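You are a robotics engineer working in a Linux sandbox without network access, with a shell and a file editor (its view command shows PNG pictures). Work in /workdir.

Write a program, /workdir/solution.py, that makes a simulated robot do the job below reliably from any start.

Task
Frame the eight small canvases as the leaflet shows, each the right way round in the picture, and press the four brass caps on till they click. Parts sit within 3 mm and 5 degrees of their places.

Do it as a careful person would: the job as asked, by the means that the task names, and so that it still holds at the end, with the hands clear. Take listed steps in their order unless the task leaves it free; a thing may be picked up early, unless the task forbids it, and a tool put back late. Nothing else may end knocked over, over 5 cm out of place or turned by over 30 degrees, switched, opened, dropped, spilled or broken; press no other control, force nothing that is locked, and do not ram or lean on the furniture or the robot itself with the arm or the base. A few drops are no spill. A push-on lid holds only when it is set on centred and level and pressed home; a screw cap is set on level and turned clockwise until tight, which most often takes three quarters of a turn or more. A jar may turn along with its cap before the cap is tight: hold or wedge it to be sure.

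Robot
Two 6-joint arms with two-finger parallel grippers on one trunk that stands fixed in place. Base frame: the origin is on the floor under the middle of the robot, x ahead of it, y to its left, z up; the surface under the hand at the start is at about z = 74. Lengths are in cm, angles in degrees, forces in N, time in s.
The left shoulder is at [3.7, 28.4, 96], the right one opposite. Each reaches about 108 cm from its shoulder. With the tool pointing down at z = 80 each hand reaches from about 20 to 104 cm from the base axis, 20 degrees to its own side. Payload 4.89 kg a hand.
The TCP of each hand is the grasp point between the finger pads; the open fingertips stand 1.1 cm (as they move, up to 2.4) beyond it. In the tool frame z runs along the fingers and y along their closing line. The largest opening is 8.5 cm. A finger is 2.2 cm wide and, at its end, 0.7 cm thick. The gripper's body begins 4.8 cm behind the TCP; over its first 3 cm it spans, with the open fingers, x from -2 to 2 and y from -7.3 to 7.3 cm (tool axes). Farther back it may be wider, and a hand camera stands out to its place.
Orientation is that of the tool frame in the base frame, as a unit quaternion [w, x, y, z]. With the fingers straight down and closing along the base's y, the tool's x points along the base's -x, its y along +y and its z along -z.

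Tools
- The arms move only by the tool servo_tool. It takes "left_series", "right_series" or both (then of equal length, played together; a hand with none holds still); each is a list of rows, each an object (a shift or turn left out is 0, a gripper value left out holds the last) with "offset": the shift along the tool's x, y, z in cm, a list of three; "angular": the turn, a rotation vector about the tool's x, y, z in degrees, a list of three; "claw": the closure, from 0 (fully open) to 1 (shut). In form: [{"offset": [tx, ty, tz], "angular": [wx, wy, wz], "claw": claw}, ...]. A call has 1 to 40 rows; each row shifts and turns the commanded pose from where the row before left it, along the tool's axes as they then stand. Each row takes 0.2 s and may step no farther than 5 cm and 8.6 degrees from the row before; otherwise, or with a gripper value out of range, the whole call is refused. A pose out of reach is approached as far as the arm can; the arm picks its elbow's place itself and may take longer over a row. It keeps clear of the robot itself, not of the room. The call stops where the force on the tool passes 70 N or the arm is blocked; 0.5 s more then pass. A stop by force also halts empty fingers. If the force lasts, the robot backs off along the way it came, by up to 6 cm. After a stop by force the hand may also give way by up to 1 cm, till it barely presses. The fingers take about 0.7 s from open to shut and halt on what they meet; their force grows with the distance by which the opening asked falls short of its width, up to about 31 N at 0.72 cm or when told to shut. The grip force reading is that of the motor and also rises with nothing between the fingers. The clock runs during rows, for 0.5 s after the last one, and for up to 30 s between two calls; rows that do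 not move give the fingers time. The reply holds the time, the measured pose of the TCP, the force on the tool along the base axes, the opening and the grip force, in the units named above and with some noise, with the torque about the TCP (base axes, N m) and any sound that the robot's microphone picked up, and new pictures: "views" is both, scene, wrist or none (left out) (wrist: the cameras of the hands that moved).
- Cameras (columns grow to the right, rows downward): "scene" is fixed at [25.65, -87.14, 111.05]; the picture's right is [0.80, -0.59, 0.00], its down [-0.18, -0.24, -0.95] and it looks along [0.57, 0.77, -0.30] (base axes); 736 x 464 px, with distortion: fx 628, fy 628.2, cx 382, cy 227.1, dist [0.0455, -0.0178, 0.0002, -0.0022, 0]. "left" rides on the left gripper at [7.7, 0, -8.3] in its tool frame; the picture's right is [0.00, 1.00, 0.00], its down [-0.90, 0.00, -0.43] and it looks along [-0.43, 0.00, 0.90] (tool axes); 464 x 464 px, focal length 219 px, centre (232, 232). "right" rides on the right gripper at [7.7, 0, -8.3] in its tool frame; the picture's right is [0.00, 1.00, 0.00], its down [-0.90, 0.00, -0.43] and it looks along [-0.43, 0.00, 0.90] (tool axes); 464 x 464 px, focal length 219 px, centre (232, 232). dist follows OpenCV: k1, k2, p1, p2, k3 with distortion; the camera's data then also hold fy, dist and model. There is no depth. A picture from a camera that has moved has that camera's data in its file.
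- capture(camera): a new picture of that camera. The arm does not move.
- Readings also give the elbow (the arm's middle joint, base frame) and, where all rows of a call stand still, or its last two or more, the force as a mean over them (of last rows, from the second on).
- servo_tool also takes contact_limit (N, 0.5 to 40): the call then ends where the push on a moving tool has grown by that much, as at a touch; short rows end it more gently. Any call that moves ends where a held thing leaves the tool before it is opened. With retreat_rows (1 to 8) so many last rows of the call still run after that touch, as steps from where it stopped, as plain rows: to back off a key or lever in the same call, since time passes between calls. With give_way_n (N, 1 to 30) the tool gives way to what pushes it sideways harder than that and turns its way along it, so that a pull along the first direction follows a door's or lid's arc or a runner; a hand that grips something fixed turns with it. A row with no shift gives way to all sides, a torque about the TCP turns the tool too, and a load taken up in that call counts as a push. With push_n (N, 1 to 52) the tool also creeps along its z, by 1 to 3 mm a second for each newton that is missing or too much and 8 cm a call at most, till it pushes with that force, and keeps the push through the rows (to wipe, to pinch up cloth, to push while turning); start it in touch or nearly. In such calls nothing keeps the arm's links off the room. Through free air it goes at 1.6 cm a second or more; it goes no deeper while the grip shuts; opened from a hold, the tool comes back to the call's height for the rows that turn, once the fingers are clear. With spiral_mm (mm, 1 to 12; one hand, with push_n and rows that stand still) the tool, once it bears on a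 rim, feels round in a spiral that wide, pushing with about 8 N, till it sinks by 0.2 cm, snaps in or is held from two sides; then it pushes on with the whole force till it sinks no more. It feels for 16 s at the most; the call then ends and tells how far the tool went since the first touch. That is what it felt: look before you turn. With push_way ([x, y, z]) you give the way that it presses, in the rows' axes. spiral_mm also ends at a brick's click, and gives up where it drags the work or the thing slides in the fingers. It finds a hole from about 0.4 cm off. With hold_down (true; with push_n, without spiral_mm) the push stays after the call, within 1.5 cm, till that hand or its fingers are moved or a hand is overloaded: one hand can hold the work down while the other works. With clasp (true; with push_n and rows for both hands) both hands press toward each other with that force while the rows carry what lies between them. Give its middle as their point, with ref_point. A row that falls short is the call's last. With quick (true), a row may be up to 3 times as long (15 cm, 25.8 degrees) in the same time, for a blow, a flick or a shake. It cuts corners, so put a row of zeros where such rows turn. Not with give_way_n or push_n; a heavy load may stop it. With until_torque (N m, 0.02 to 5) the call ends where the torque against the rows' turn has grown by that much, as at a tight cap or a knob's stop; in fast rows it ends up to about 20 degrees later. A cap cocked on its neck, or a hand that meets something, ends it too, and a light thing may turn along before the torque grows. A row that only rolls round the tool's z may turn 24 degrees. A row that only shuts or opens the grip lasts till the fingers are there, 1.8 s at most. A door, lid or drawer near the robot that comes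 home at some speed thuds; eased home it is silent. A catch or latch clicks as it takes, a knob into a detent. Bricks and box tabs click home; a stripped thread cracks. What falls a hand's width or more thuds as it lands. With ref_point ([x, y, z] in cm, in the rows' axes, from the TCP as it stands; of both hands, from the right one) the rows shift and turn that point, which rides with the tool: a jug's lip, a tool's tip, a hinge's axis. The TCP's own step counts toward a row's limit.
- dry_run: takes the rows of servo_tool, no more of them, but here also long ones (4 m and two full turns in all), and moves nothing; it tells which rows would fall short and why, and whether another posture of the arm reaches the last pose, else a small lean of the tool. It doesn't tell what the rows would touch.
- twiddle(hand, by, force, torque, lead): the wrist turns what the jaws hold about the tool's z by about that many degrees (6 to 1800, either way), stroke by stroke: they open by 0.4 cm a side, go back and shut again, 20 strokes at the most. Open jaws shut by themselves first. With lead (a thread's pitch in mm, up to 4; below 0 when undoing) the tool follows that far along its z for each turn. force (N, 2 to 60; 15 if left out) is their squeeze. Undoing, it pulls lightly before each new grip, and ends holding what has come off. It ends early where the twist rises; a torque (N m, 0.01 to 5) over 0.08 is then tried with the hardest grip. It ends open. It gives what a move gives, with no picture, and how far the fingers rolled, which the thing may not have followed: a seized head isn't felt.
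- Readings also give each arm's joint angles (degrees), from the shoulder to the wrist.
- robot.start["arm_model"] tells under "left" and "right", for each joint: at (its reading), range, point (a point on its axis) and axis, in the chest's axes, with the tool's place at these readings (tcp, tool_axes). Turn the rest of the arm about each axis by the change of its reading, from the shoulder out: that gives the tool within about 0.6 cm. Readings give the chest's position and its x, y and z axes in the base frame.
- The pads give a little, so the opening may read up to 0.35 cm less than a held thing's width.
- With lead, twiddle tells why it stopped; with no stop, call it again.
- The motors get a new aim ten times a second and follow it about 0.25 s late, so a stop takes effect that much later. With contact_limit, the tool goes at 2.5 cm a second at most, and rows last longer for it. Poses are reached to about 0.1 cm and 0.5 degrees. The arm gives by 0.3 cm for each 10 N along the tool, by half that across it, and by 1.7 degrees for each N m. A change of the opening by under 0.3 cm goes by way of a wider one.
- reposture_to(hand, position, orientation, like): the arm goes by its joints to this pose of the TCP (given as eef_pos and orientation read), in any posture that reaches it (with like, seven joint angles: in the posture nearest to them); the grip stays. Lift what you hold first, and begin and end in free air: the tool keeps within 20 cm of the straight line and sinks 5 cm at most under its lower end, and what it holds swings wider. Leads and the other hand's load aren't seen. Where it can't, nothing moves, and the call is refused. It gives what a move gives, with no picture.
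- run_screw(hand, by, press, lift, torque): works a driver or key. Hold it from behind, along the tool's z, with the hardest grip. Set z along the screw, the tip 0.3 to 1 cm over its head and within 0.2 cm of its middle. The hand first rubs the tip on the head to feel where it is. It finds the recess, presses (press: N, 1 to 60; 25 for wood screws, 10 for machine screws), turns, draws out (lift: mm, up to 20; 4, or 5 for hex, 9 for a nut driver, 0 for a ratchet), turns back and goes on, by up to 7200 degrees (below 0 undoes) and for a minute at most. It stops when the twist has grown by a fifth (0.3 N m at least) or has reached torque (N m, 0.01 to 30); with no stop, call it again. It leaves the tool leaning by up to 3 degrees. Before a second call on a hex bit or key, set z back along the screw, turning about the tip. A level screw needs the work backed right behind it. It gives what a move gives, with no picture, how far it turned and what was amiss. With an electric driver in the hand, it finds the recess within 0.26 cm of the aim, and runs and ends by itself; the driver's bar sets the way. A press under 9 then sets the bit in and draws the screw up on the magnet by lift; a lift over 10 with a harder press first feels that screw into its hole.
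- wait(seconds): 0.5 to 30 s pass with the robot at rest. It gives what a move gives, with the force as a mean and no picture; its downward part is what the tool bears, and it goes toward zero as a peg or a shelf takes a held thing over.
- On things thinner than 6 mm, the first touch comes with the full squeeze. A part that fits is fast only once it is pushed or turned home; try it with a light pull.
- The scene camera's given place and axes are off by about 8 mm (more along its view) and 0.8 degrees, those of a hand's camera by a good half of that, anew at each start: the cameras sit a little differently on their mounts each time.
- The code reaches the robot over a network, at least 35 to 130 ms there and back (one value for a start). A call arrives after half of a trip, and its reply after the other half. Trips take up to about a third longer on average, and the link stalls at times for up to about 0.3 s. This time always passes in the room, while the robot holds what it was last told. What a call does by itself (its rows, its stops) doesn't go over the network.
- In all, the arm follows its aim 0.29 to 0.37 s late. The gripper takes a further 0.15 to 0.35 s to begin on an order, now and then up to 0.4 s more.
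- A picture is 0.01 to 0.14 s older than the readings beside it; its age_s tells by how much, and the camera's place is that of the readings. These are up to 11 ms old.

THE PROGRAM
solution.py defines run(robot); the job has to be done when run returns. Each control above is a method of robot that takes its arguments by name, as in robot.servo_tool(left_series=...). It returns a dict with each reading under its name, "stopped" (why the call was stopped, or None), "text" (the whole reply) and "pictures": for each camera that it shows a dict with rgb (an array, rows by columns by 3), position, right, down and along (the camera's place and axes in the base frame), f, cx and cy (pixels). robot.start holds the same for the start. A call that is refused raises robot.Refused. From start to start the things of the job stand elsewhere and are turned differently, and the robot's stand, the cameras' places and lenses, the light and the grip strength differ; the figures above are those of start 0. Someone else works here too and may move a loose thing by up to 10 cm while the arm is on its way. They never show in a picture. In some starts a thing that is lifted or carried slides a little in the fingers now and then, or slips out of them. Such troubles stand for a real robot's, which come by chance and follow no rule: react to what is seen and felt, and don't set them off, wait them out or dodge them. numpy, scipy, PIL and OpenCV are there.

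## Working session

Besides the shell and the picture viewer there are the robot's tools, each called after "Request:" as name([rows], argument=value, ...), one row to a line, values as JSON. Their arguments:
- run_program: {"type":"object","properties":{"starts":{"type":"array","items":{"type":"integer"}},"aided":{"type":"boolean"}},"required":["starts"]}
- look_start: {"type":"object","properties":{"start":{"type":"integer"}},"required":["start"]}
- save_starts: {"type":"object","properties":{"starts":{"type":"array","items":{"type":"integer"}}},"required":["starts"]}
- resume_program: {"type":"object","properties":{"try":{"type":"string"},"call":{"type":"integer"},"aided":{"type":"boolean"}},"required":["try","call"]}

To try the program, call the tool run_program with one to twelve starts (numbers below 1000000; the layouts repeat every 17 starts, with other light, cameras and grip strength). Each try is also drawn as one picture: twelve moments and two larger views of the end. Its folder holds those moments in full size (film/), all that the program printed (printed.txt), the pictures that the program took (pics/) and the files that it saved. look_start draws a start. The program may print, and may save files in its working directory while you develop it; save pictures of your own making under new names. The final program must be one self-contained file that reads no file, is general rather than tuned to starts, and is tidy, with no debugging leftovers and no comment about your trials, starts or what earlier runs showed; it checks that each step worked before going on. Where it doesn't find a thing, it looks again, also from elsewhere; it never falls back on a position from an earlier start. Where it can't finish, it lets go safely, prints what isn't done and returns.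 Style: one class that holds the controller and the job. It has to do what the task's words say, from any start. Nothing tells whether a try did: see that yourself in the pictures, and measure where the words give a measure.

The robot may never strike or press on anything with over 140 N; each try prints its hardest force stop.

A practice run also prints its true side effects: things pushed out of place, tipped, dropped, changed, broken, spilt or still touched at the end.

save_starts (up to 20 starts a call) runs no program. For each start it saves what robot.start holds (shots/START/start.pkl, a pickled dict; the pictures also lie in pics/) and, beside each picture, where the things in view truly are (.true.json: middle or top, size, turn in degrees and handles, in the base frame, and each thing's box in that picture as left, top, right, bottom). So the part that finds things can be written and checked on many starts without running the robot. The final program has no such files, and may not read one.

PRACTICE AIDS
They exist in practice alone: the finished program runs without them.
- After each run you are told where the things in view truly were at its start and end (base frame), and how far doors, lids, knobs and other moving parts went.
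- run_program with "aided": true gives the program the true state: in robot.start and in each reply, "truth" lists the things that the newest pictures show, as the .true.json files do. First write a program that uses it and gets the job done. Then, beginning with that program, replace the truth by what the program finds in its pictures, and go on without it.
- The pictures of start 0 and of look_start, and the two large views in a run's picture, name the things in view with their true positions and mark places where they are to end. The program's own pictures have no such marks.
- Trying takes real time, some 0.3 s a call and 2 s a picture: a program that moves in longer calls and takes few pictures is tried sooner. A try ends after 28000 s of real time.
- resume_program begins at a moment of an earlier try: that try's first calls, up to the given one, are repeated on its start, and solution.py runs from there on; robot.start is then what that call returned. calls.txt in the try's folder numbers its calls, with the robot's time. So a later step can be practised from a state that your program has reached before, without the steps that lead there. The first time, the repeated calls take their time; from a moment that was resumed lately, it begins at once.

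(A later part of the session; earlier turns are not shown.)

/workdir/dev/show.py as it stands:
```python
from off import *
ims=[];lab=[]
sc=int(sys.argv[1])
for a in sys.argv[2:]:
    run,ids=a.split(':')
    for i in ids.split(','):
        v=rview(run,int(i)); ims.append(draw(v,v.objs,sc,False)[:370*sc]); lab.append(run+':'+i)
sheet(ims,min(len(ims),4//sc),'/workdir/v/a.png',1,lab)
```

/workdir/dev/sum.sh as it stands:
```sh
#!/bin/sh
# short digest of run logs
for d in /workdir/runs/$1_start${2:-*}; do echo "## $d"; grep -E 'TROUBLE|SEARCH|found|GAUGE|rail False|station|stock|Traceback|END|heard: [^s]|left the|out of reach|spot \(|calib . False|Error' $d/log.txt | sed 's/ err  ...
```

Request:
run_program(starts=[4,1,2,5,6,7], aided=true)

```text
start 4: the program ran to its end; ended at 1658 s after 601 calls; force stops 0; side effects: none; picture: runs/016_start4/film.png
truly, at the start (base frame, cm): backing board middle [80.9, 4.7, 76.2], turned -22.0 degrees; blue mini canvas middle [81.8, 50.5, 74.8], turned 166.0 degrees; yellow mini canvas middle [70.3, 29.2, 74.8], turned 99.0 degrees; orange mini canvas middle [93.9, 38.6, 74.8], turned -38.0 degrees; purple mini canvas middle [81.3, 27.5, 74.8], turned 75.0 degrees; teal mini canvas middle [91.7, 26.2, 74.8], turned -80.0 degrees; green mini canvas middle [68.8, 52.4, 74.8], turned 101.0 degrees; brown mini canvas middle [69.0, 43.0, 74.8], turned -27.0 degrees; red mini canvas middle [81.4, 38.5, 74.8], turned -67.0 degrees; long frame rail middle [79.5, -16.6, 75.2], turned 6.0 degrees; long frame rail middle [82.9, -22.7, 75.2], turned 1.0 degrees; short frame rail middle [77.6, -28.4, 75.2], turned -3.0 degrees; short frame rail middle [88.4, -43.7, 75.2], turned -173.0 degrees; corner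 cap middle [97.9, -17.6, 74.8], turned -50.0 degrees; corner cap middle [81.8, -37.1, 74.8], turned 62.0 degrees; corner cap middle [102.0, -28.5, 74.8], turned 111.0 degrees
truly, at the end (base frame, cm): backing board middle [79.1, -1.2, 76.2], turned 1.0 degrees; blue mini canvas middle [69.4, 3.0, 75.9], turned 1.0 degrees; yellow mini canvas middle [75.9, 3.2, 75.9], turned 1.0 degrees; orange mini canvas middle [82.2, 3.3, 75.9], turned 2.0 degrees; purple mini canvas middle [88.7, 3.5, 75.9], turned 1.0 degrees; teal mini canvas middle [91.7, 26.2, 74.8], turned -80.0 degrees; green mini canvas middle [68.8, 52.4, 74.8], turned 101.0 degrees; brown mini canvas middle [82.5, -5.6, 75.9], turned 1.0 degrees; red mini canvas middle [88.8, -5.5, 75.9], turned 1.0 degrees; long frame rail middle [79.5, -16.6, 75.2], turned 6.0 degrees; long frame rail middle [82.9, -22.7, 75.2], turned 1.0 degrees; short frame rail middle [77.6, -28.4, 75.2], turned -3.0 degrees; short frame rail middle [88.4, -43.7, 75.2], turned -173.0 degrees; corner cap middle [97.9, -17.6, 74.8], turned -50.0 degrees; corner cap middle [81.8, -37.1, 74.8], turned 62.0 degrees; corner cap middle [102.0, -28.5, 74.8], turned 111.0 degrees
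red: it slipped out of the fingers
brown: it slipped out of the fingers
brown: it keeps moving
brown: it keeps moving
brown: it keeps moving
brown: it keeps moving
brown: it keeps moving
Not fitted: brown, green, teal, long rail, long rail, short rail, short rail, cap, cap, cap, cap

start 1: the program ran to its end; ended at 804 s after 388 calls; force stops 0; side effects: none; picture: runs/016_start1/film.png
truly, at the start (base frame, cm): backing board middle [84.2, -4.0, 76.2], turned -154.0 degrees; blue mini canvas middle [80.8, 34.4, 74.8], turned -95.0 degrees; yellow mini canvas middle [69.5, 17.5, 74.8], turned 87.0 degrees; orange mini canvas middle [92.7, 35.4, 74.8], turned -88.0 degrees; purple mini canvas middle [79.5, 18.5, 74.8], turned 78.0 degrees; teal mini canvas middle [94.3, 20.7, 74.8], turned -89.0 degrees; green mini canvas middle [78.6, 47.6, 74.8], turned -159.0 degrees; brown mini canvas middle [66.8, 27.1, 74.8], turned 49.0 degrees; red mini canvas middle [84.1, 26.9, 74.8], turned -97.0 degrees; long frame rail middle [86.4, -24.6, 75.2], turned -1.0 degrees; long frame rail middle [87.5, -29.7, 75.2], turned -3.0 degrees; short frame rail middle [76.7, -37.7, 75.2], turned 2.0 degrees; short frame rail middle [77.2, -51.5, 75.2], turned -47.0 degrees; corner cap middle [95.2, -35.1, 74.8], turned -80.0 degrees; corner cap middle [90.2, -44.4, 74.8], turned 52.0 degrees; corner cap middle [94.6, -39.5, 74.8], turned -7.0 degrees
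truly, at the end (base frame, cm): backing board middle [79.2, -7.8, 76.2], turned -175.0 degrees; blue mini canvas middle [89.2, -11.5, 75.9], turned -174.0 degrees; yellow mini canvas middle [82.8, -12.1, 75.9], turned -175.0 degrees; orange mini canvas middle [76.4, -12.5, 75.9], turned -175.0 degrees; purple mini canvas middle [70.1, -13.2, 75.9], turned -175.0 degrees; teal mini canvas middle [88.4, -2.5, 75.9], turned -175.0 degrees; green mini canvas middle [82.0, -3.1, 75.9], turned -175.0 degrees; brown mini canvas middle [75.6, -3.8, 75.9], turned -175.0 degrees; red mini canvas middle [69.2, -4.2, 75.9], turned -175.0 degrees; long frame rail middle [80.2, -18.4, 76.3], turned 5.0 degrees; long frame rail middle [78.3, 2.7, 76.3], turned 5.0 degrees; short frame rail middle [93.7, -6.6, 76.3], turned -85.0 degrees; short frame rail middle [64.9, -9.1, 76.3], turned 95.0 degrees; corner cap middle [63.9, 1.4, 78.4], turned -100.0 degrees; corner cap middle [65.8, -19.7, 78.4], turned 83.0 degrees; corner cap middle [94.6, -17.1, 78.4], turned -3.0 degrees
The picture is framed and all four caps clicked.

start 2: the program ran to its end; ended at 1743 s after 747 calls; force stops 0; side effects: none; picture: runs/016_start2/film.png
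truly, at the start (base frame, cm): backing board middle [78.6, 3.0, 76.2], turned -13.0 degrees; blue mini canvas middle [79.0, 45.0, 74.8], turned 116.0 degrees; yellow mini canvas middle [70.3, 26.4, 74.8], turned 106.0 degrees; orange mini canvas middle [95.3, 36.7, 74.8], turned -178.0 degrees; purple mini canvas middle [81.2, 24.8, 74.8], turned 75.0 degrees; teal mini canvas middle [95.9, 24.2, 74.8], turned -116.0 degrees; green mini canvas middle [68.8, 52.3, 74.8], turned 28.0 degrees; brown mini canvas middle [68.4, 38.0, 74.8], turned -48.0 degrees; red mini canvas middle [86.0, 33.7, 74.8], turned -82.0 degrees; long frame rail middle [80.2, -16.8, 75.2], turned -9.0 degrees; long frame rail middle [79.5, -25.8, 75.2], turned -10.0 degrees; short frame rail middle [75.0, -33.5, 75.2], turned 0.0 degrees; short frame rail middle [72.3, -49.6, 75.2], turned -48.0 degrees; corner cap middle [86.7, -42.0, 74.8], turned -160.0 degrees; corner cap middle [84.1, -48.4, 74.8], turned 70.0 degrees; corner cap middle [92.4, -40.2, 74.8], turned 115.0 degrees
truly, at the end (base frame, cm): backing board middle [78.7, 3.0, 76.2], turned -13.0 degrees; blue mini canvas middle [70.3, 9.4, 75.9], turned -13.0 degrees; yellow mini canvas middle [76.6, 8.0, 75.9], turned -12.0 degrees; orange mini canvas middle [82.8, 6.6, 75.9], turned -13.0 degrees; purple mini canvas middle [89.0, 5.2, 75.9], turned -13.0 degrees; teal mini canvas middle [68.4, 0.7, 75.9], turned -13.0 degrees; green mini canvas middle [74.6, -0.6, 75.9], turned -13.0 degrees; brown mini canvas middle [80.9, -2.1, 75.9], turned -13.0 degrees; red mini canvas middle [87.0, -3.5, 75.9], turned -13.0 degrees; long frame rail middle [76.4, -7.4, 76.3], turned -13.0 degrees; long frame rail middle [81.0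, 13.4, 76.3], turned -13.0 degrees; short frame rail middle [64.5, 6.1, 76.3], turned 77.0 degrees; short frame rail middle [92.8, -0.2, 76.3], turned 77.0 degrees; corner cap middle [62.3, -4.1, 78.4], turned -140.0 degrees; corner cap middle [66.9, 16.5, 78.4], turned 111.0 degrees; corner cap middle [90.5, -10.5, 78.4], turned 102.0 degrees
green: no grip reaches it
green: no grip reaches it
green: no grip reaches it
green: no grip reaches it
cap: row 1 steps farther than a row can; nothing moved
cap: it did not click
cap: it is nowhere to be seen
cap: it keeps moving
cap: it keeps moving
cap: it keeps moving
Not fitted: cap

start 5: the program ran to its end; ended at 736 s after 364 calls; force stops 0; side effects: none; picture: runs/016_start5/film.png
truly, at the start (base frame, cm): backing board middle [84.5, -4.5, 76.2], turned -17.0 degrees; blue mini canvas middle [80.1, 51.5, 74.8], turned 46.0 degrees; yellow mini canvas middle [65.3, 21.8, 74.8], turned -99.0 degrees; orange mini canvas middle [90.9, 44.0, 74.8], turned 65.0 degrees; purple mini canvas middle [75.4, 18.0, 74.8], turned -92.0 degrees; teal mini canvas middle [99.0, 16.9, 74.8], turned -116.0 degrees; green mini canvas middle [68.4, 49.6, 74.8], turned 87.0 degrees; brown mini canvas middle [68.4, 31.8, 74.8], turned 73.0 degrees; red mini canvas middle [88.1, 25.4, 74.8], turned 17.0 degrees; long frame rail middle [84.6, -52.6, 75.2], turned -174.0 degrees; long frame rail middle [83.8, -26.7, 75.2], turned -5.0 degrees; short frame rail middle [81.7, -33.7, 75.2], turned -6.0 degrees; short frame rail middle [76.1, -43.7, 75.2], turned -1.0 degrees; corner cap middle [96.1, -38.9, 74.8], turned -122.0 degrees; corner cap middle [97.4, -34.6, 74.8], turned -68.0 degrees; corner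 cap middle [104.8, -32.7, 74.8], turned 104.0 degrees
truly, at the end (base frame, cm): backing board middle [79.9, -7.5, 76.2], turned -1.0 degrees; blue mini canvas middle [70.3, -2.8, 75.9], turned -1.0 degrees; yellow mini canvas middle [76.8, -3.0, 75.9], turned -1.0 degrees; orange mini canvas middle [83.2, -3.0, 75.9], turned -1.0 degrees; purple mini canvas middle [89.6, -3.1, 75.9], turned -1.0 degrees; teal mini canvas middle [70.2, -11.9, 75.9], turned -1.0 degrees; green mini canvas middle [76.7, -11.8, 75.9], turned -1.0 degrees; brown mini canvas middle [83.1, -12.0, 75.9], turned -1.0 degrees; red mini canvas middle [89.4, -12.1, 75.9], turned -1.0 degrees; long frame rail middle [79.7, -18.0, 76.3], turned 179.0 degrees; long frame rail middle [80.0, 3.1, 76.3], turned -1.0 degrees; short frame rail middle [94.4, -7.7, 76.3], turned 89.0 degrees; short frame rail middle [65.4, -7.3, 76.3], turned 89.0 degrees; corner cap middle [65.6, 3.3, 78.4], turned -122.0 degrees; corner cap middle [94.2, -18.2, 78.4], turned -61.0 degrees; corner cap middle [94.5, 2.9, 78.4], turned 134.0 degrees
The picture is framed and all four caps clicked.

start 6: the program ran to its end; ended at 605 s after 318 calls; force stops 0; side effects: none; picture: runs/016_start6/film.png
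truly, at the start (base frame, cm): backing board middle [78.3, 0.6, 76.2], turned 93.0 degrees; blue mini canvas middle [92.9, 49.5, 74.8], turned 44.0 degrees; yellow mini canvas middle [69.0, 24.4, 74.8], turned 94.0 degrees; orange mini canvas middle [94.6, 31.6, 74.8], turned 132.0 degrees; purple mini canvas middle [79.5, 23.7, 74.8], turned 86.0 degrees; teal mini canvas middle [93.5, 22.2, 74.8], turned -82.0 degrees; green mini canvas middle [69.6, 47.0, 74.8], turned -140.0 degrees; brown mini canvas middle [73.4, 36.6, 74.8], turned 97.0 degrees; red mini canvas middle [82.3, 34.7, 74.8], turned -171.0 degrees; long frame rail middle [80.3, -21.0, 75.2], turned -2.0 degrees; long frame rail middle [85.8, -27.9, 75.2], turned 2.0 degrees; short frame rail middle [74.8, -33.0, 75.2], turned -2.0 degrees; short frame rail middle [78.4, -49.1, 75.2], turned 5.0 degrees; corner cap middle [85.6, -39.3, 74.8], turned -66.0 degrees; corner cap middle [101.6, -41.8, 74.8], turned -122.0 degrees; corner cap middle [89.4, -32.8, 74.8], turned -111.0 degrees
truly, at the end (base frame, cm): backing board middle [76.6, -2.9, 76.2], turned 91.0 degrees; blue mini canvas middle [80.7, 6.8, 75.9], turned -89.0 degrees; yellow mini canvas middle [81.0, 0.3, 75.9], turned -89.0 degrees; orange mini canvas middle [81.0, -6.0, 75.9], turned -89.0 degrees; purple mini canvas middle [81.3, -12.4, 75.9], turned -88.0 degrees; teal mini canvas middle [71.9, 6.6, 75.9], turned -89.0 degrees; green mini canvas middle [72.0, 0.1, 75.9], turned -89.0 degrees; brown mini canvas middle [72.3, -6.3, 75.9], turned -89.0 degrees; red mini canvas middle [72.3, -12.7, 75.9], turned -89.0 degrees; long frame rail middle [66.0, -3.3, 76.3], turned 91.0 degrees; long frame rail middle [87.2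, -2.7, 76.3], turned 91.0 degrees; short frame rail middle [74.8, -33.0, 75.2], turned -2.0 degrees; short frame rail middle [78.4, -49.1, 75.2], turned 5.0 degrees; corner cap middle [85.6, -39.3, 74.8], turned -66.0 degrees; corner cap middle [101.6, -41.8, 74.8], turned -122.0 degrees; corner cap middle [89.4, -32.8, 74.8], turned -111.0 degrees
long rail: it would not go home
long rail: it is not in its place
long rail: the fingers met something
long rail: the fingers met something
long rail: the fingers met something
long rail: the fingers met something
Not fitted: long rail, short rail, short rail, cap, cap, cap, cap

start 7: the program ran to its end; ended at 680 s after 339 calls; force stops 0; side effects: none; picture: runs/016_start7/film.png
truly, at the start (base frame, cm): backing board middle [82.5, 12.1, 76.2], turned 174.0 degrees; blue mini canvas middle [83.7, 56.3, 74.8], turned 78.0 degrees; yellow mini canvas middle [66.7, 30.3, 74.8], turned 86.0 degrees; orange mini canvas middle [102.1, 41.9, 74.8], turned -116.0 degrees; purple mini canvas middle [81.2, 30.3, 74.8], turned 91.0 degrees; teal mini canvas middle [90.7, 31.5, 74.8], turned -89.0 degrees; green mini canvas middle [69.8, 49.9, 74.8], turned -96.0 degrees; brown mini canvas middle [69.7, 40.0, 74.8], turned 107.0 degrees; red mini canvas middle [81.2, 44.8, 74.8], turned 122.0 degrees; long frame rail middle [83.2, -12.1, 75.2], turned 1.0 degrees; long frame rail middle [80.0, -17.3, 75.2], turned 4.0 degrees; short frame rail middle [80.3, -23.6, 75.2], turned 2.0 degrees; short frame rail middle [79.1, -39.0, 75.2], turned -98.0 degrees; corner cap middle [99.3, -23.9, 74.8], turned -106.0 degrees; corner cap middle [93.1, -38.0, 74.8], turned 131.0 degrees; corner cap middle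 [94.6, -30.2, 74.8], turned -153.0 degrees
truly, at the end (base frame, cm): backing board middle [79.7, 2.3, 76.2], turned 178.0 degrees; blue mini canvas middle [70.3, 7.1, 75.9], turned -2.0 degrees; yellow mini canvas middle [76.6, 6.8, 75.9], turned -2.0 degrees; orange mini canvas middle [83.1, 6.5, 75.9], turned -2.0 degrees; purple mini canvas middle [89.5, 6.4, 75.9], turned -2.0 degrees; teal mini canvas middle [69.9, -1.8, 75.9], turned -2.0 degrees; green mini canvas middle [76.4, -2.0, 75.9], turned -2.0 degrees; brown mini canvas middle [82.8, -2.4, 75.9], turned -2.0 degrees; red mini canvas middle [89.2, -2.5, 75.9], turned -2.0 degrees; long frame rail middle [79.3, -8.3, 76.3], turned -2.0 degrees; long frame rail middle [80.0, 12.9, 76.3], turned -2.0 degrees; short frame rail middle [80.3, -23.6, 75.2], turned 2.0 degrees; short frame rail middle [65.2, 2.7, 76.3], turned 88.0 degrees; corner cap middle [99.3, -23.9, 74.8], turned -106.0 degrees; corner cap middle [93.1, -38.0, 74.8], turned 131.0 degrees; corner cap middle [94.6, -30.2, 74.8], turned -153.0 degrees
short rail: its place is out of reach
short rail: its place is out of reach
short rail: its place is out of reach
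short rail: its place is out of reach
short rail: its place is out of reach
short rail: its place is out of reach
Not fitted: short rail, cap, cap, cap, cap
```

```bash
cd /workdir; sh dev/sum.sh 016 4 170 | head -24; echo; grep -n -A14 'slipped' runs/016_start4/log.txt | cut -c1-170 | head -64
```

```text
## /workdir/runs/016_start4
  72 #27 stock; standing 332 missing []
  72 #27 station (80.95 4.68 y-21.84) -> (78.95 -1.32 y2.16)
 123 #34 station (79.03 -1.22 y1.37) -> (79.03 -1.22 y1.37)
 197 #72   GAUGE [0 .03 -.63 -.70 0 0] (75.74 3.20 76.25 y1.38 t0.6) TRUE [75.7, 3.3] z76.2 y1.0 t1
 254 #100   servo left 0.00 F [1.10 -.20 -1.00] T [-.01 0 .01] gap 0.01 stopped in row 4 (left hand): the held thing left the tool; the commanded pose is now the measured
 254 #100 TROUBLE RuntimeError('it slipped out of the fingers')
 256 #102 SEARCH red (81.42 38.53 y-67.47) TRUE [81.4, 38.4] z74.0 y-67.0 t0
 262 #105 found red (81.41 38.48 y-67.52) TRUE [81.4, 38.4] z74.0 y-67.0 t0
 309 #130 TROUBLE RuntimeError('it slipped out of the fingers')
 312 #132 SEARCH brown (82.46 -5.58 y1.47) TRUE [82.5, -5.6] z75.1 y1.0 t0
 320 #135 found brown (82.50 -5.38 75.90 y1.53 t13.2) TRUE [82.5, -5.6] z75.1 y1.0 t0
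 332 #137 SEARCH brown (82.50 -5.38 75.90 y1.53 t13.2) TRUE [82.5, -5.6] z75.1 y1.0 t0
 373 #152 found brown (82.69 -5.33 75.92 y3.59 t13.2) TRUE [82.5, -5.6] z75.1 y1.0 t0
 379 #153 SEARCH brown (82.69 -5.33 75.92 y3.59 t13.2) TRUE [82.5, -5.6] z75.1 y1.0 t0
 421 #168 found brown (82.69 -5.34 75.92 y3.61 t12.7) TRUE [82.5, -5.6] z75.1 y1.0 t0
 434 #169 SEARCH brown (82.69 -5.34 75.92 y3.61 t12.7) TRUE [82.5, -5.6] z75.1 y1.0 t0
 473 #184 found brown (82.69 -5.34 75.92 y3.36 t12.7) TRUE [82.5, -5.6] z75.1 y1.0 t0
 480 #185 SEARCH brown (82.69 -5.34 75.92 y3.36 t12.7) TRUE [82.5, -5.6] z75.1 y1.0 t0
 521 #200 found brown (82.70 -5.34 75.92 y3.66 t12.7) TRUE [82.5, -5.6] z75.1 y1.0 t0
 527 #201 SEARCH brown (82.70 -5.34 75.92 y3.66 t12.7) TRUE [82.5, -5.6] z75.1 y1.0 t0
 567 #216 found brown (82.71 -5.34 75.92 y3.39 t12.7) TRUE [82.5, -5.6] z75.1 y1.0 t0
 567 #216 TROUBLE RuntimeError('it keeps moving')
 567 #216 SEARCH brown (82.71 -5.34 75.92 y3.39 t12.7) TRUE [82.5, -5.6] z75.1 y1.0 t0

47: 254 #100 TROUBLE RuntimeError('it slipped out of the fingers')
48- 256 #102 ===== red
49- 256 #102 SEARCH red (81.42 38.53 74.00 y-67.47 t0.0) TRUE [81.4, 38.4] z74.0 y-67.0 t0
50- 262 #105     fit  red v44 sup 0.90 n 400 d [.04 -.03 -.06 -.06 1.17 -.05]
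51- 262 #105 found red (81.41 38.48 74.00 y-67.52 t0.0) TRUE [81.4, 38.4] z74.0 y-67.0 t0
52- 262 #105 plan red (81.41 38.48 74.00 y-67.52 t0.0) left (90, -24, 0) place (9.60 -4.45 1.06 y0.00 t0.0) spot None 1.1s
53- 273 #110   servo  err [0 0 0 0 0 0] F [-.07 .10 -.15] T [0 0 .04] gap 5.07
54- 278 #113     fit brush red v48 sup 0.98 n 86 d [0 .06 -.01 .43 -.01 .02]
55- 283 #116   servo c4 left -0.09 err [0 .04 .10 -.26 .27 .04] F [.60 .40 .30] T [0 -.02 0] gap 5.07
56- 285 #117   servo c5 left 0.50 err [.24 .04 -.44 -.30 .28 .20] F [.20 .10 .10] T [0 -.01 .03] gap 5.07 TOUCH
57- 285 #117 let go (9.55 -4.50 1.06 y-0.30 t0.3)
58- 290 #120 released red (88.79 -5.54 75.06 y0.87 t0.3) TRUE [88.8, -5.5] z75.1 y1.0 t0 board (79.15 -1.24 74.00 y1.17 t0.0)
59- 290 #120 ===== brown
60- 290 #120 plan brown (68.97 43.03 74.00 y-27.23 t0.0) left (90, -6, 0) place (3.20 -4.45 1.06 y0.00 t0.0) spot None 0.8s
61- 294 #121     fit  brown v50 sup 0.84 n 138 d [.06 -.05 0 0 0 -.03]
--
64: 309 #130 TROUBLE RuntimeError('it slipped out of the fingers')
65- 312 #132 ===== brown
66- 312 #132 SEARCH brown (82.46 -5.58 74.00 y1.47 t0.0) TRUE [82.5, -5.6] z75.1 y1.0 t0
67- 320 #135     fit  brown v53 sup 0.37 n 165 d [-.16 .67 -.16 -2.40 1.77 -13.2]
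68- 320 #135     fit  brown v53 sup 0.25 n 147 d [.12 1.24 -.86 3.54 -5.52 2.03]
69- 320 #135     fit  brown v53 sup 0.74 n 204 d [-.26 .71 -.36 -4.35 46.7 -4.60]
70- 320 #135     fit  brown v53 sup 0.43 n 245 d [.40 -.21 -.62 1.23 14.8 -8.66]
71- 320 #135     fit  brown v53 sup 0.53 n 163 d [-.04 -.28 .16 -5.60 18.3 -11.2]
72- 320 #135     fit  brown v53 sup 0.32 n 193 d [-.38 .06 -.39 -1.90 -3.69 12.5]
73- 320 #135     fit  brown v55 sup 0.15 n 262 d [-.60 .27 .01 9.62 9.34 8.11]
74- 320 #135     fit  brown v54 sup 0.67 n 369 d [.04 -.30 -.10 13.2 -1.13 1.53]
75- 320 #135 found brown (82.50 -5.38 75.90 y1.53 t13.2) TRUE [82.5, -5.6] z75.1 y1.0 t0
76- 320 #135 plan brown (82.50 -5.38 75.90 y1.53 t13.2) right (90, -12, 0) place (3.20 -4.45 1.06 y0.00 t0.0) spot None 1.1s
77- 332 #137     fit  brown v56 sup 0.37 n 124 d [.06 .08 0 0 0 -1.86]
78- 332 #137 SEARCH brown (82.50 -5.38 75.90 y1.53 t13.2) TRUE [82.5, -5.6] z75.1 y1.0 t0
```

```bash
cd /workdir; sed -n '40,47p;60,64p' runs/016_start4/log.txt | cut -c1-260; sed -n '128,133p' runs/016_start4/calls.txt | cut -c1-200; sed -n 30,34p runs/016_start4/log.txt | cut -c1-200; cd dev; python3 show.py 2 016s4:53,54,55,52
```

```text
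 235 #91 let go (-9.61 4.44 1.13 y-0.08 t0.2)
 240 #94 released blue (69.27 3.00 75.13 y1.21 t0.2) TRUE [69.4, 3.0] z75.1 y1.0 t0 board (78.97 -1.22 74.00 y1.29 t0.0)
 240 #94     fit  board v40 sup 1.00 n 291 d [.16 .02 0 0 0 -.13]
 240 #94 ===== red
 240 #94 plan red (81.42 38.52 74.00 y-67.50 t0.0) left (90, -24, 0) place (9.60 -4.45 1.06 y0.00 t0.0) spot None 0.5s
 251 #99   servo  err [0 0 0 0 0 0] F [-.25 -.14 .25] T [-.01 .01 -.01] gap 5.07
 254 #100   servo left 0.00 err [.01 .08 0 .12 -.33 .01] F [1.10 -.20 -1.00] T [-.01 0 .01] gap 0.01 stopped in row 4 (left hand): the held thing left the tool; the commanded pose is now the measured one
 254 #100 TROUBLE RuntimeError('it slipped out of the fingers')
 290 #120 plan brown (68.97 43.03 74.00 y-27.23 t0.0) left (90, -6, 0) place (3.20 -4.45 1.06 y0.00 t0.0) spot None 0.8s
 294 #121     fit  brown v50 sup 0.84 n 138 d [.06 -.05 0 0 0 -.03]
 296 #122     fit  brown v51 sup 0.81 n 138 d [-.02 0 0 0 0 -.06]
 301 #125   servo  err [0 0 0 0 0 0] F [-.11 -.13 .27] T [.01 -.01 -.02] gap 5.11
 309 #130 TROUBLE RuntimeError('it slipped out of the fingers')
128 306.6 s servo_tool
129 307.9 s servo_tool
130 308.8 s servo_tool
131 310.5 s servo_tool
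132 311.8 s servo_tool
133 316.7 s servo_tool
 203 #76   servo c5 left 0.53 err [.04 -.03 -.53 -.01 .06 .01] F [-.30 -.10 1.00] T [-.01 .01 -.01] gap 5.05 TOUCH
 203 #76 let go (-3.23 4.49 1.09 y-0.01 t0.0)
 208 #79 released yellow (75.67 3.18 75.09 y1.30 t0.0) TRUE [75.6, 3.2] z75.1 y1.0 t0 board (79.00 -1.23 74.00 y1.30 t0.0)
 208 #79 ===== blue
 208 #79 plan blue (81.79 50.57 74.00 y166.26 t0.0) left (270, 0, 0) place (-9.60 4.45 1.06 y0.00 t0.0) spot None 0.7s
```

View /workdir/v/a.png

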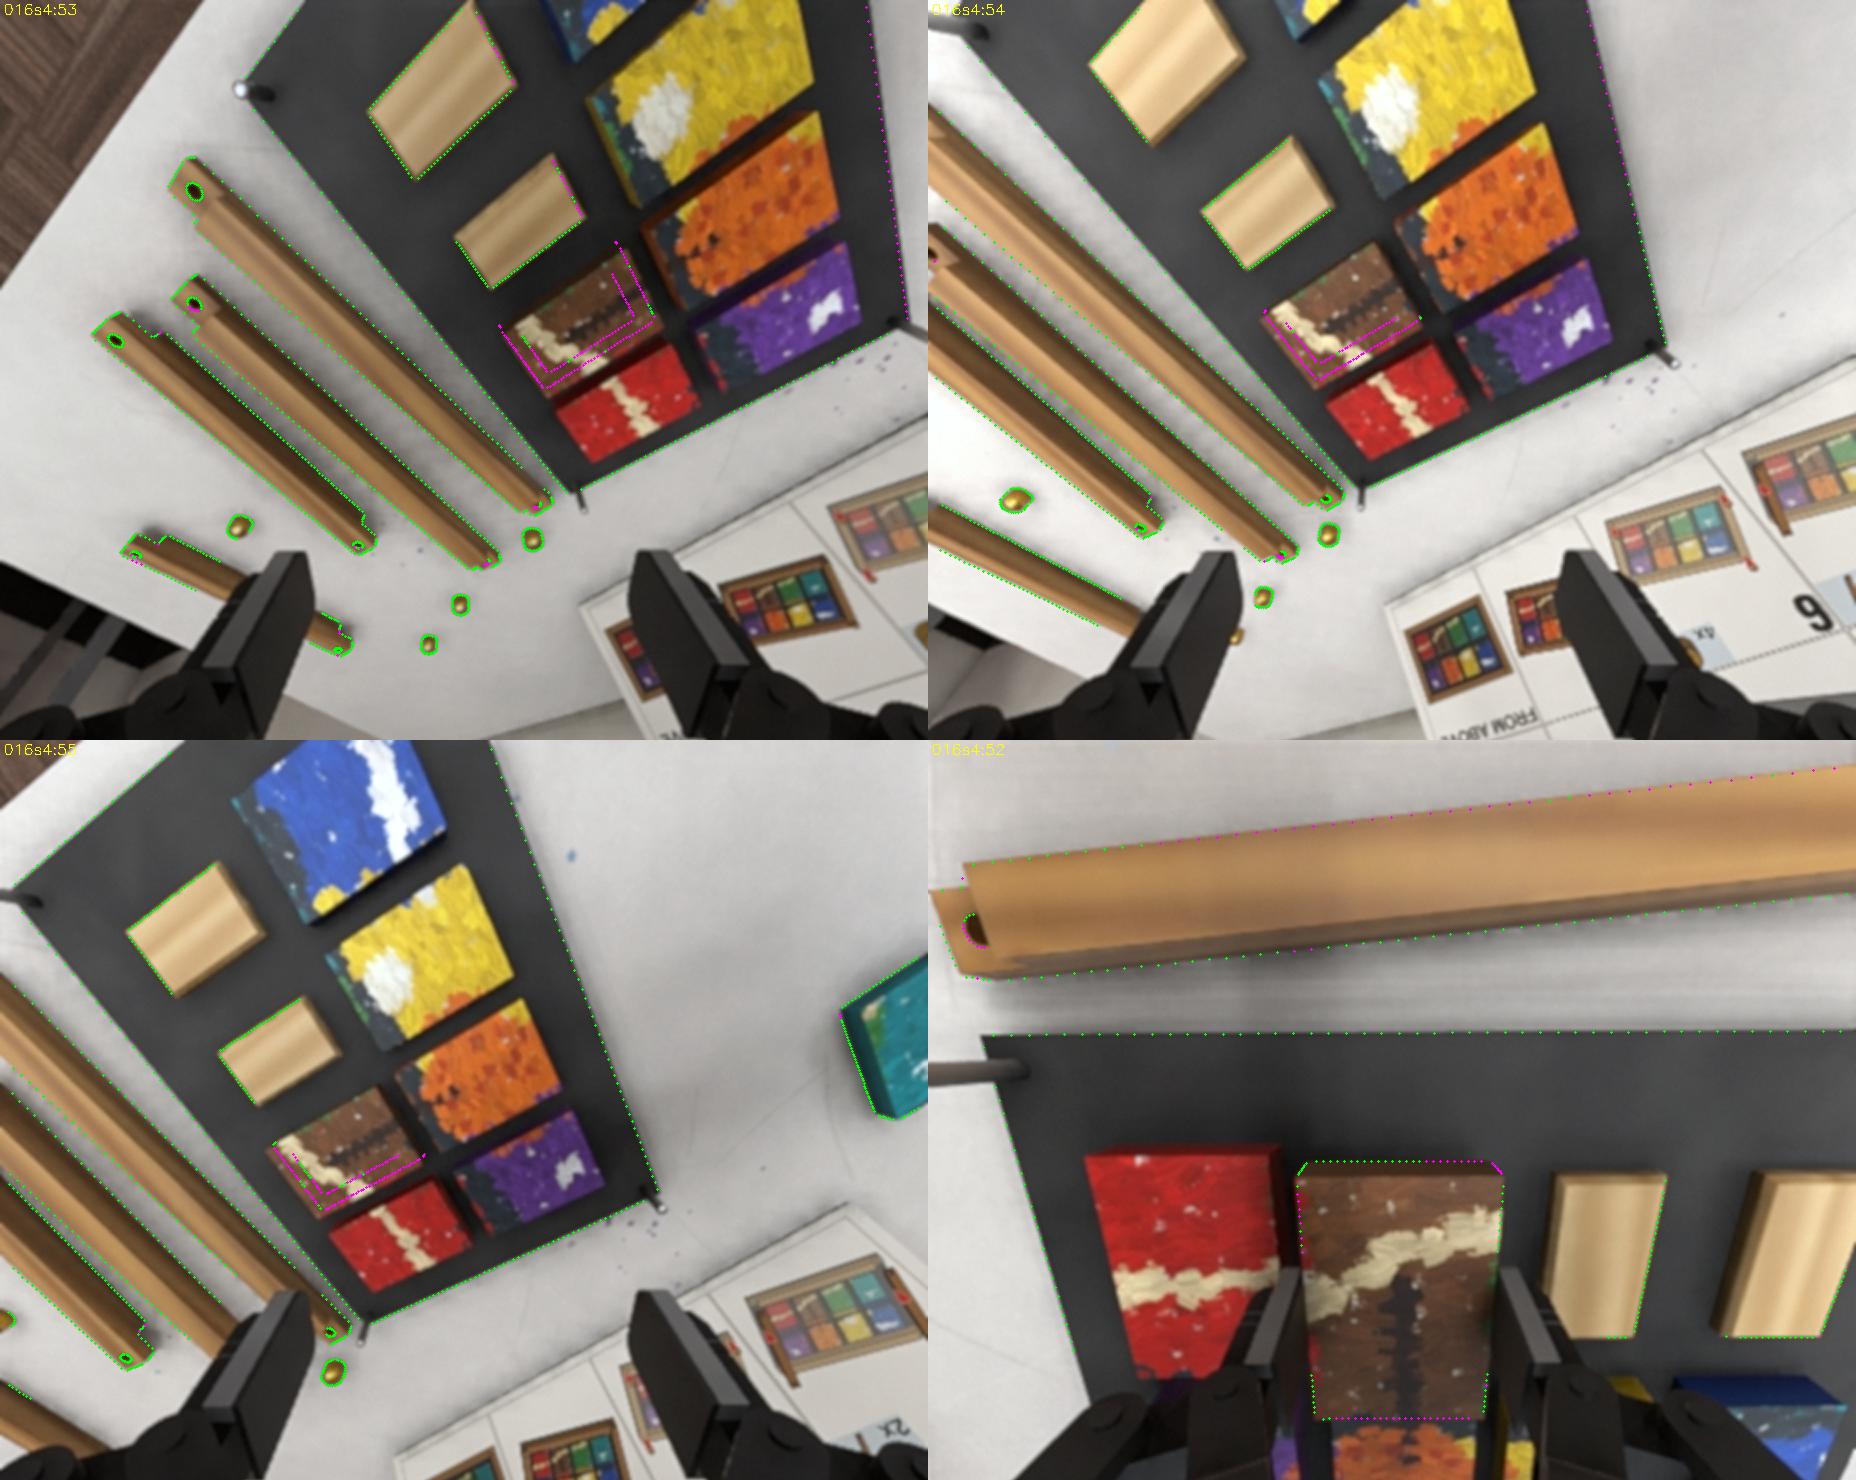

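```bash
cd /workdir/dev; ls; wc -l *.py; cat mk.sh; cat a_head.py
```

```text
__pycache__
a_head.py
b_geo.py
bak
c_vis.py
cal.pkl
d_ctl.py
dbg.py
e_job.py
exp.py
exp_rail.py
mk.sh
off.py
resume.txt
show.py
src.py
src_old.py
sum.sh
t_bev.py
t_bev2.py
t_cal.py
t_cal2.py
t_cap.py
t_col.py
t_dim.py
t_edge.py
t_face.py
t_find.py
t_held.py
t_hole.py
t_joint.py
t_pin.py
t_rail.py
t_res.py
t_st.py
t_stock.py
t_tr.py
tex.pkl
    95 a_head.py
   293 b_geo.py
   303 c_vis.py
   294 d_ctl.py
    74 dbg.py
   453 e_job.py
     1 exp.py
    35 exp_rail.py
    66 off.py
     8 show.py
  1438 src.py
  1266 src_old.py
    19 t_bev.py
    25 t_bev2.py
    22 t_cal.py
    11 t_cal2.py
     7 t_cap.py
    33 t_col.py
    53 t_dim.py
    16 t_edge.py
    13 t_face.py
    13 t_find.py
    13 t_held.py
     9 t_hole.py
    17 t_joint.py
    16 t_pin.py
    13 t_rail.py
    15 t_res.py
    12 t_st.py
    14 t_stock.py
     8 t_tr.py
  4655 total
cd /workdir/dev && cat a_head.py b_geo.py c_vis.py $(ls d_*.py e_*.py f_*.py g_*.py 2>/dev/null) > src.py
"""Frame eight mini canvases on their backing board and press the corner caps on.

Lengths are in cm, angles in degrees. A pose is a 4 x 4 matrix in the base frame. A thing's
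own frame has its origin under its middle, z up and, for the board and rails, x lengthwise.
"""
from itertools import product
from types import SimpleNamespace

import cv2
import numpy as np
from scipy.spatial import ConvexHull, cKDTree
from scipy.spatial.transform import Rotation

TABLE = 74.0
ROOM = ((50, 122), (-80, 84))
SURVEYS = ((70, 6), (78, 14), (62, -4))
SIDES = {'left': 1, 'right': -1}
OPEN = 8.55
CAMERA = (7.7, 0.0, -8.3)
CAMERA_AXES = np.array([[0, -0.9023, -0.4311], [1, 0, 0], [0, -0.4311, 0.9023]])

# The kit.
BOARD = (30.8, 23.0, 1.06)
BLOCK = (3.3, 5.8, 0.95)
CANVAS = (5.06, 7.56, 1.53)
RAILS = {'long rail': (30.86, 1.96, 2.33), 'short rail': (23.06, 1.96, 2.33)}
CAP = (1.7, 1.7, 1.6)
SLOTS = [(x, y) for y in (4.45, -4.45) for x in (-9.6, -3.2, 3.2, 9.6)]
PINS = [(x, y) for x in (-14.45, 14.45) for y in (-10.55, 10.55)]
PIN_TOP = 4.4

# The picture in reading order, the order in which the leaflet lays it, and a sketch of it.
COLOURS = ['blue', 'yellow', 'orange', 'purple', 'teal', 'green', 'brown', 'red']
LAYING = ['purple', 'orange', 'yellow', 'blue', 'red', 'brown', 'green', 'teal']
SKETCH = """
bbbbbbbbbb yyyyyyyyyy yyoooooooo pppppppppp
bbb.bbb.bb yyyyyyyyyy yooooooooo ppppp..ppp
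bb.......b yyyyyyyyyy oooooooooo ppppp..ppp
b......... .yyyyyyyyy oooooooooo ppppp...pp
bbbbb..... .yyyyyyyyy oooooooooo oppppp..pp
bbbbbbbbbb yyyyyyyyyo oooooooooo oppppppppp
bbbbbbbbbb yyyyyyyyyo oooooooooo pppppppppp
bbbbbbbbbb yyyyyyyyyy oooooooooo pppppppppp
bbbbbbbbbb yyyyyyyyyy oooooooooo oppppppppp
bbbbbbbbbb yy.....yyy oooooooooo pppppppppp
bbbbbbbbbb yy.....yyy oooo#ooooo pppppppppp
bbbbbbbbby yy.....yyy yooooooooo pp#pp#####
bb####bbby yyy....o## oooooooooo p#########
########by ooy####### ###o##oo## ##########
########## ########## ########## ##########
tttttttttt tggggggggg nnnn#nnnnn rrrrrrrrrr
ttttt-tttt tggggggggg nnnn#nnnnn rrrrrrrrrr
ttttt-tttt tggggggggg nnnn##nnnn rrrrrrrrrr
tttt..tttt tggggggggg nnnn#nnnnn rrrrrrrrrr
ttt...tttt gggggggggg nnnn#nnnnn rrrrrrrrrr
tttttttttt gggggggggg nnnn#nnnnn rrrrr-rrr-
tttttttttt gggggggggg nnnnn#nnnn rrr-------
tttttttttt gggggggggg nnnn##nn-- ----------
tttttttttt gggggggggg nnnn#nn--- -rrrrrrrrr
tttttttttt gggggggggg nnnnn----- rrrrrrrrrr
tttttttttg gggggggggg nnn-n--nnn rrrrrrrrrr
tttttttttg ggggggg--g -------nnn rrrrrrrrrr
tttttttttg gg-------- ---nnnnnnn rrrrrrrrrr
ttttttttgg g---g---g- nnnnnnnnnn rrrrrrrrrr
ttttttttg- ----gggggg nnnnnnnnnn rrrrrrrrrr
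"""
LETTERS = dict(zip('byoptgnr.-#', COLOURS + ['white', 'cream', 'slate']))

# How things look in a picture that is scaled to make the table white.
PAINTS = {
    'table': (0.9, 0.9, 0.9), 'board': (0.28, 0.28, 0.28), 'hole': (0.3, 0.3, 0.3),
    'block': (0.9, 0.75, 0.54), 'rail': (0.76, 0.57, 0.37), 'brass': (0.55, 0.42, 0.15),
    'steel': (0.5, 0.5, 0.5), 'blue': (0.26, 0.41, 0.82), 'yellow': (1.05, 0.92, 0.3),
    'orange': (1.02, 0.52, 0.2), 'purple': (0.51, 0.34, 0.7), 'teal': (0.22, 0.65, 0.7),
    'green': (0.35, 0.65, 0.39), 'brown': (0.57, 0.41, 0.31), 'red': (0.9, 0.27, 0.26),
    'white': (1.08, 1.08, 1.08), 'cream': (1.05, 0.98, 0.78), 'slate': (0.26, 0.29, 0.33),
}

# Edges are told by their change of hue more than of brightness, which shadows upset.
SHADE_IGNORED = {'board': [0.9], 'rail': [0.9], 'canvas': [0.0, 0.9], 'cap': [0.0, 0.9]}

# How far a fit may move a pose: along and about the thing's x, y and z.
STEADY = np.array([0.03, 0.03, 0, 0, 0, 0.12])
SEATED = np.array([0.2, 0.2, 0, 0, 0, 1])
LYING = np.array([2, 2, 0, 0, 0, 15])
FALLEN = {'board': LYING, 'canvas': np.array([2, 2, 1, 12, 12, 15]),
          'rail': np.array([2, 2, 1, 2, 6, 15]), 'cap': np.array([2, 2, 1, 0, 0, 0])}
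GRIPPED = {'rail': np.array([0.5, 0.1, 0, 0, 0, 0.6]), 'cap': np.array([0.02, 0.02, 0, 0, 0, 0])}
SLID = {'rail': np.array([0.8, 0.1, 0.15, 0, 6, 0.6]), 'cap': np.array([0.3, 0.3, 0.3, 0, 0, 0])}

# Heights above the table at which a fallen part may lie, and shifts (x, y, yaw) from which a
# fit is tried anew.
LEVELS = (0.0, 1.0, 2.0, 3.0)
RESTARTS = {'board': list(product((0, 1.2, -1.2), (0, 1.2, -1.2), (0, 2.5, -2.5))),
            'rail': [(0, 0, 0), (1.5, 0, 0), (-1.5, 0, 0)], 'canvas': [(0, 0, 0)], 'cap': [(0, 0, 0)]}
```

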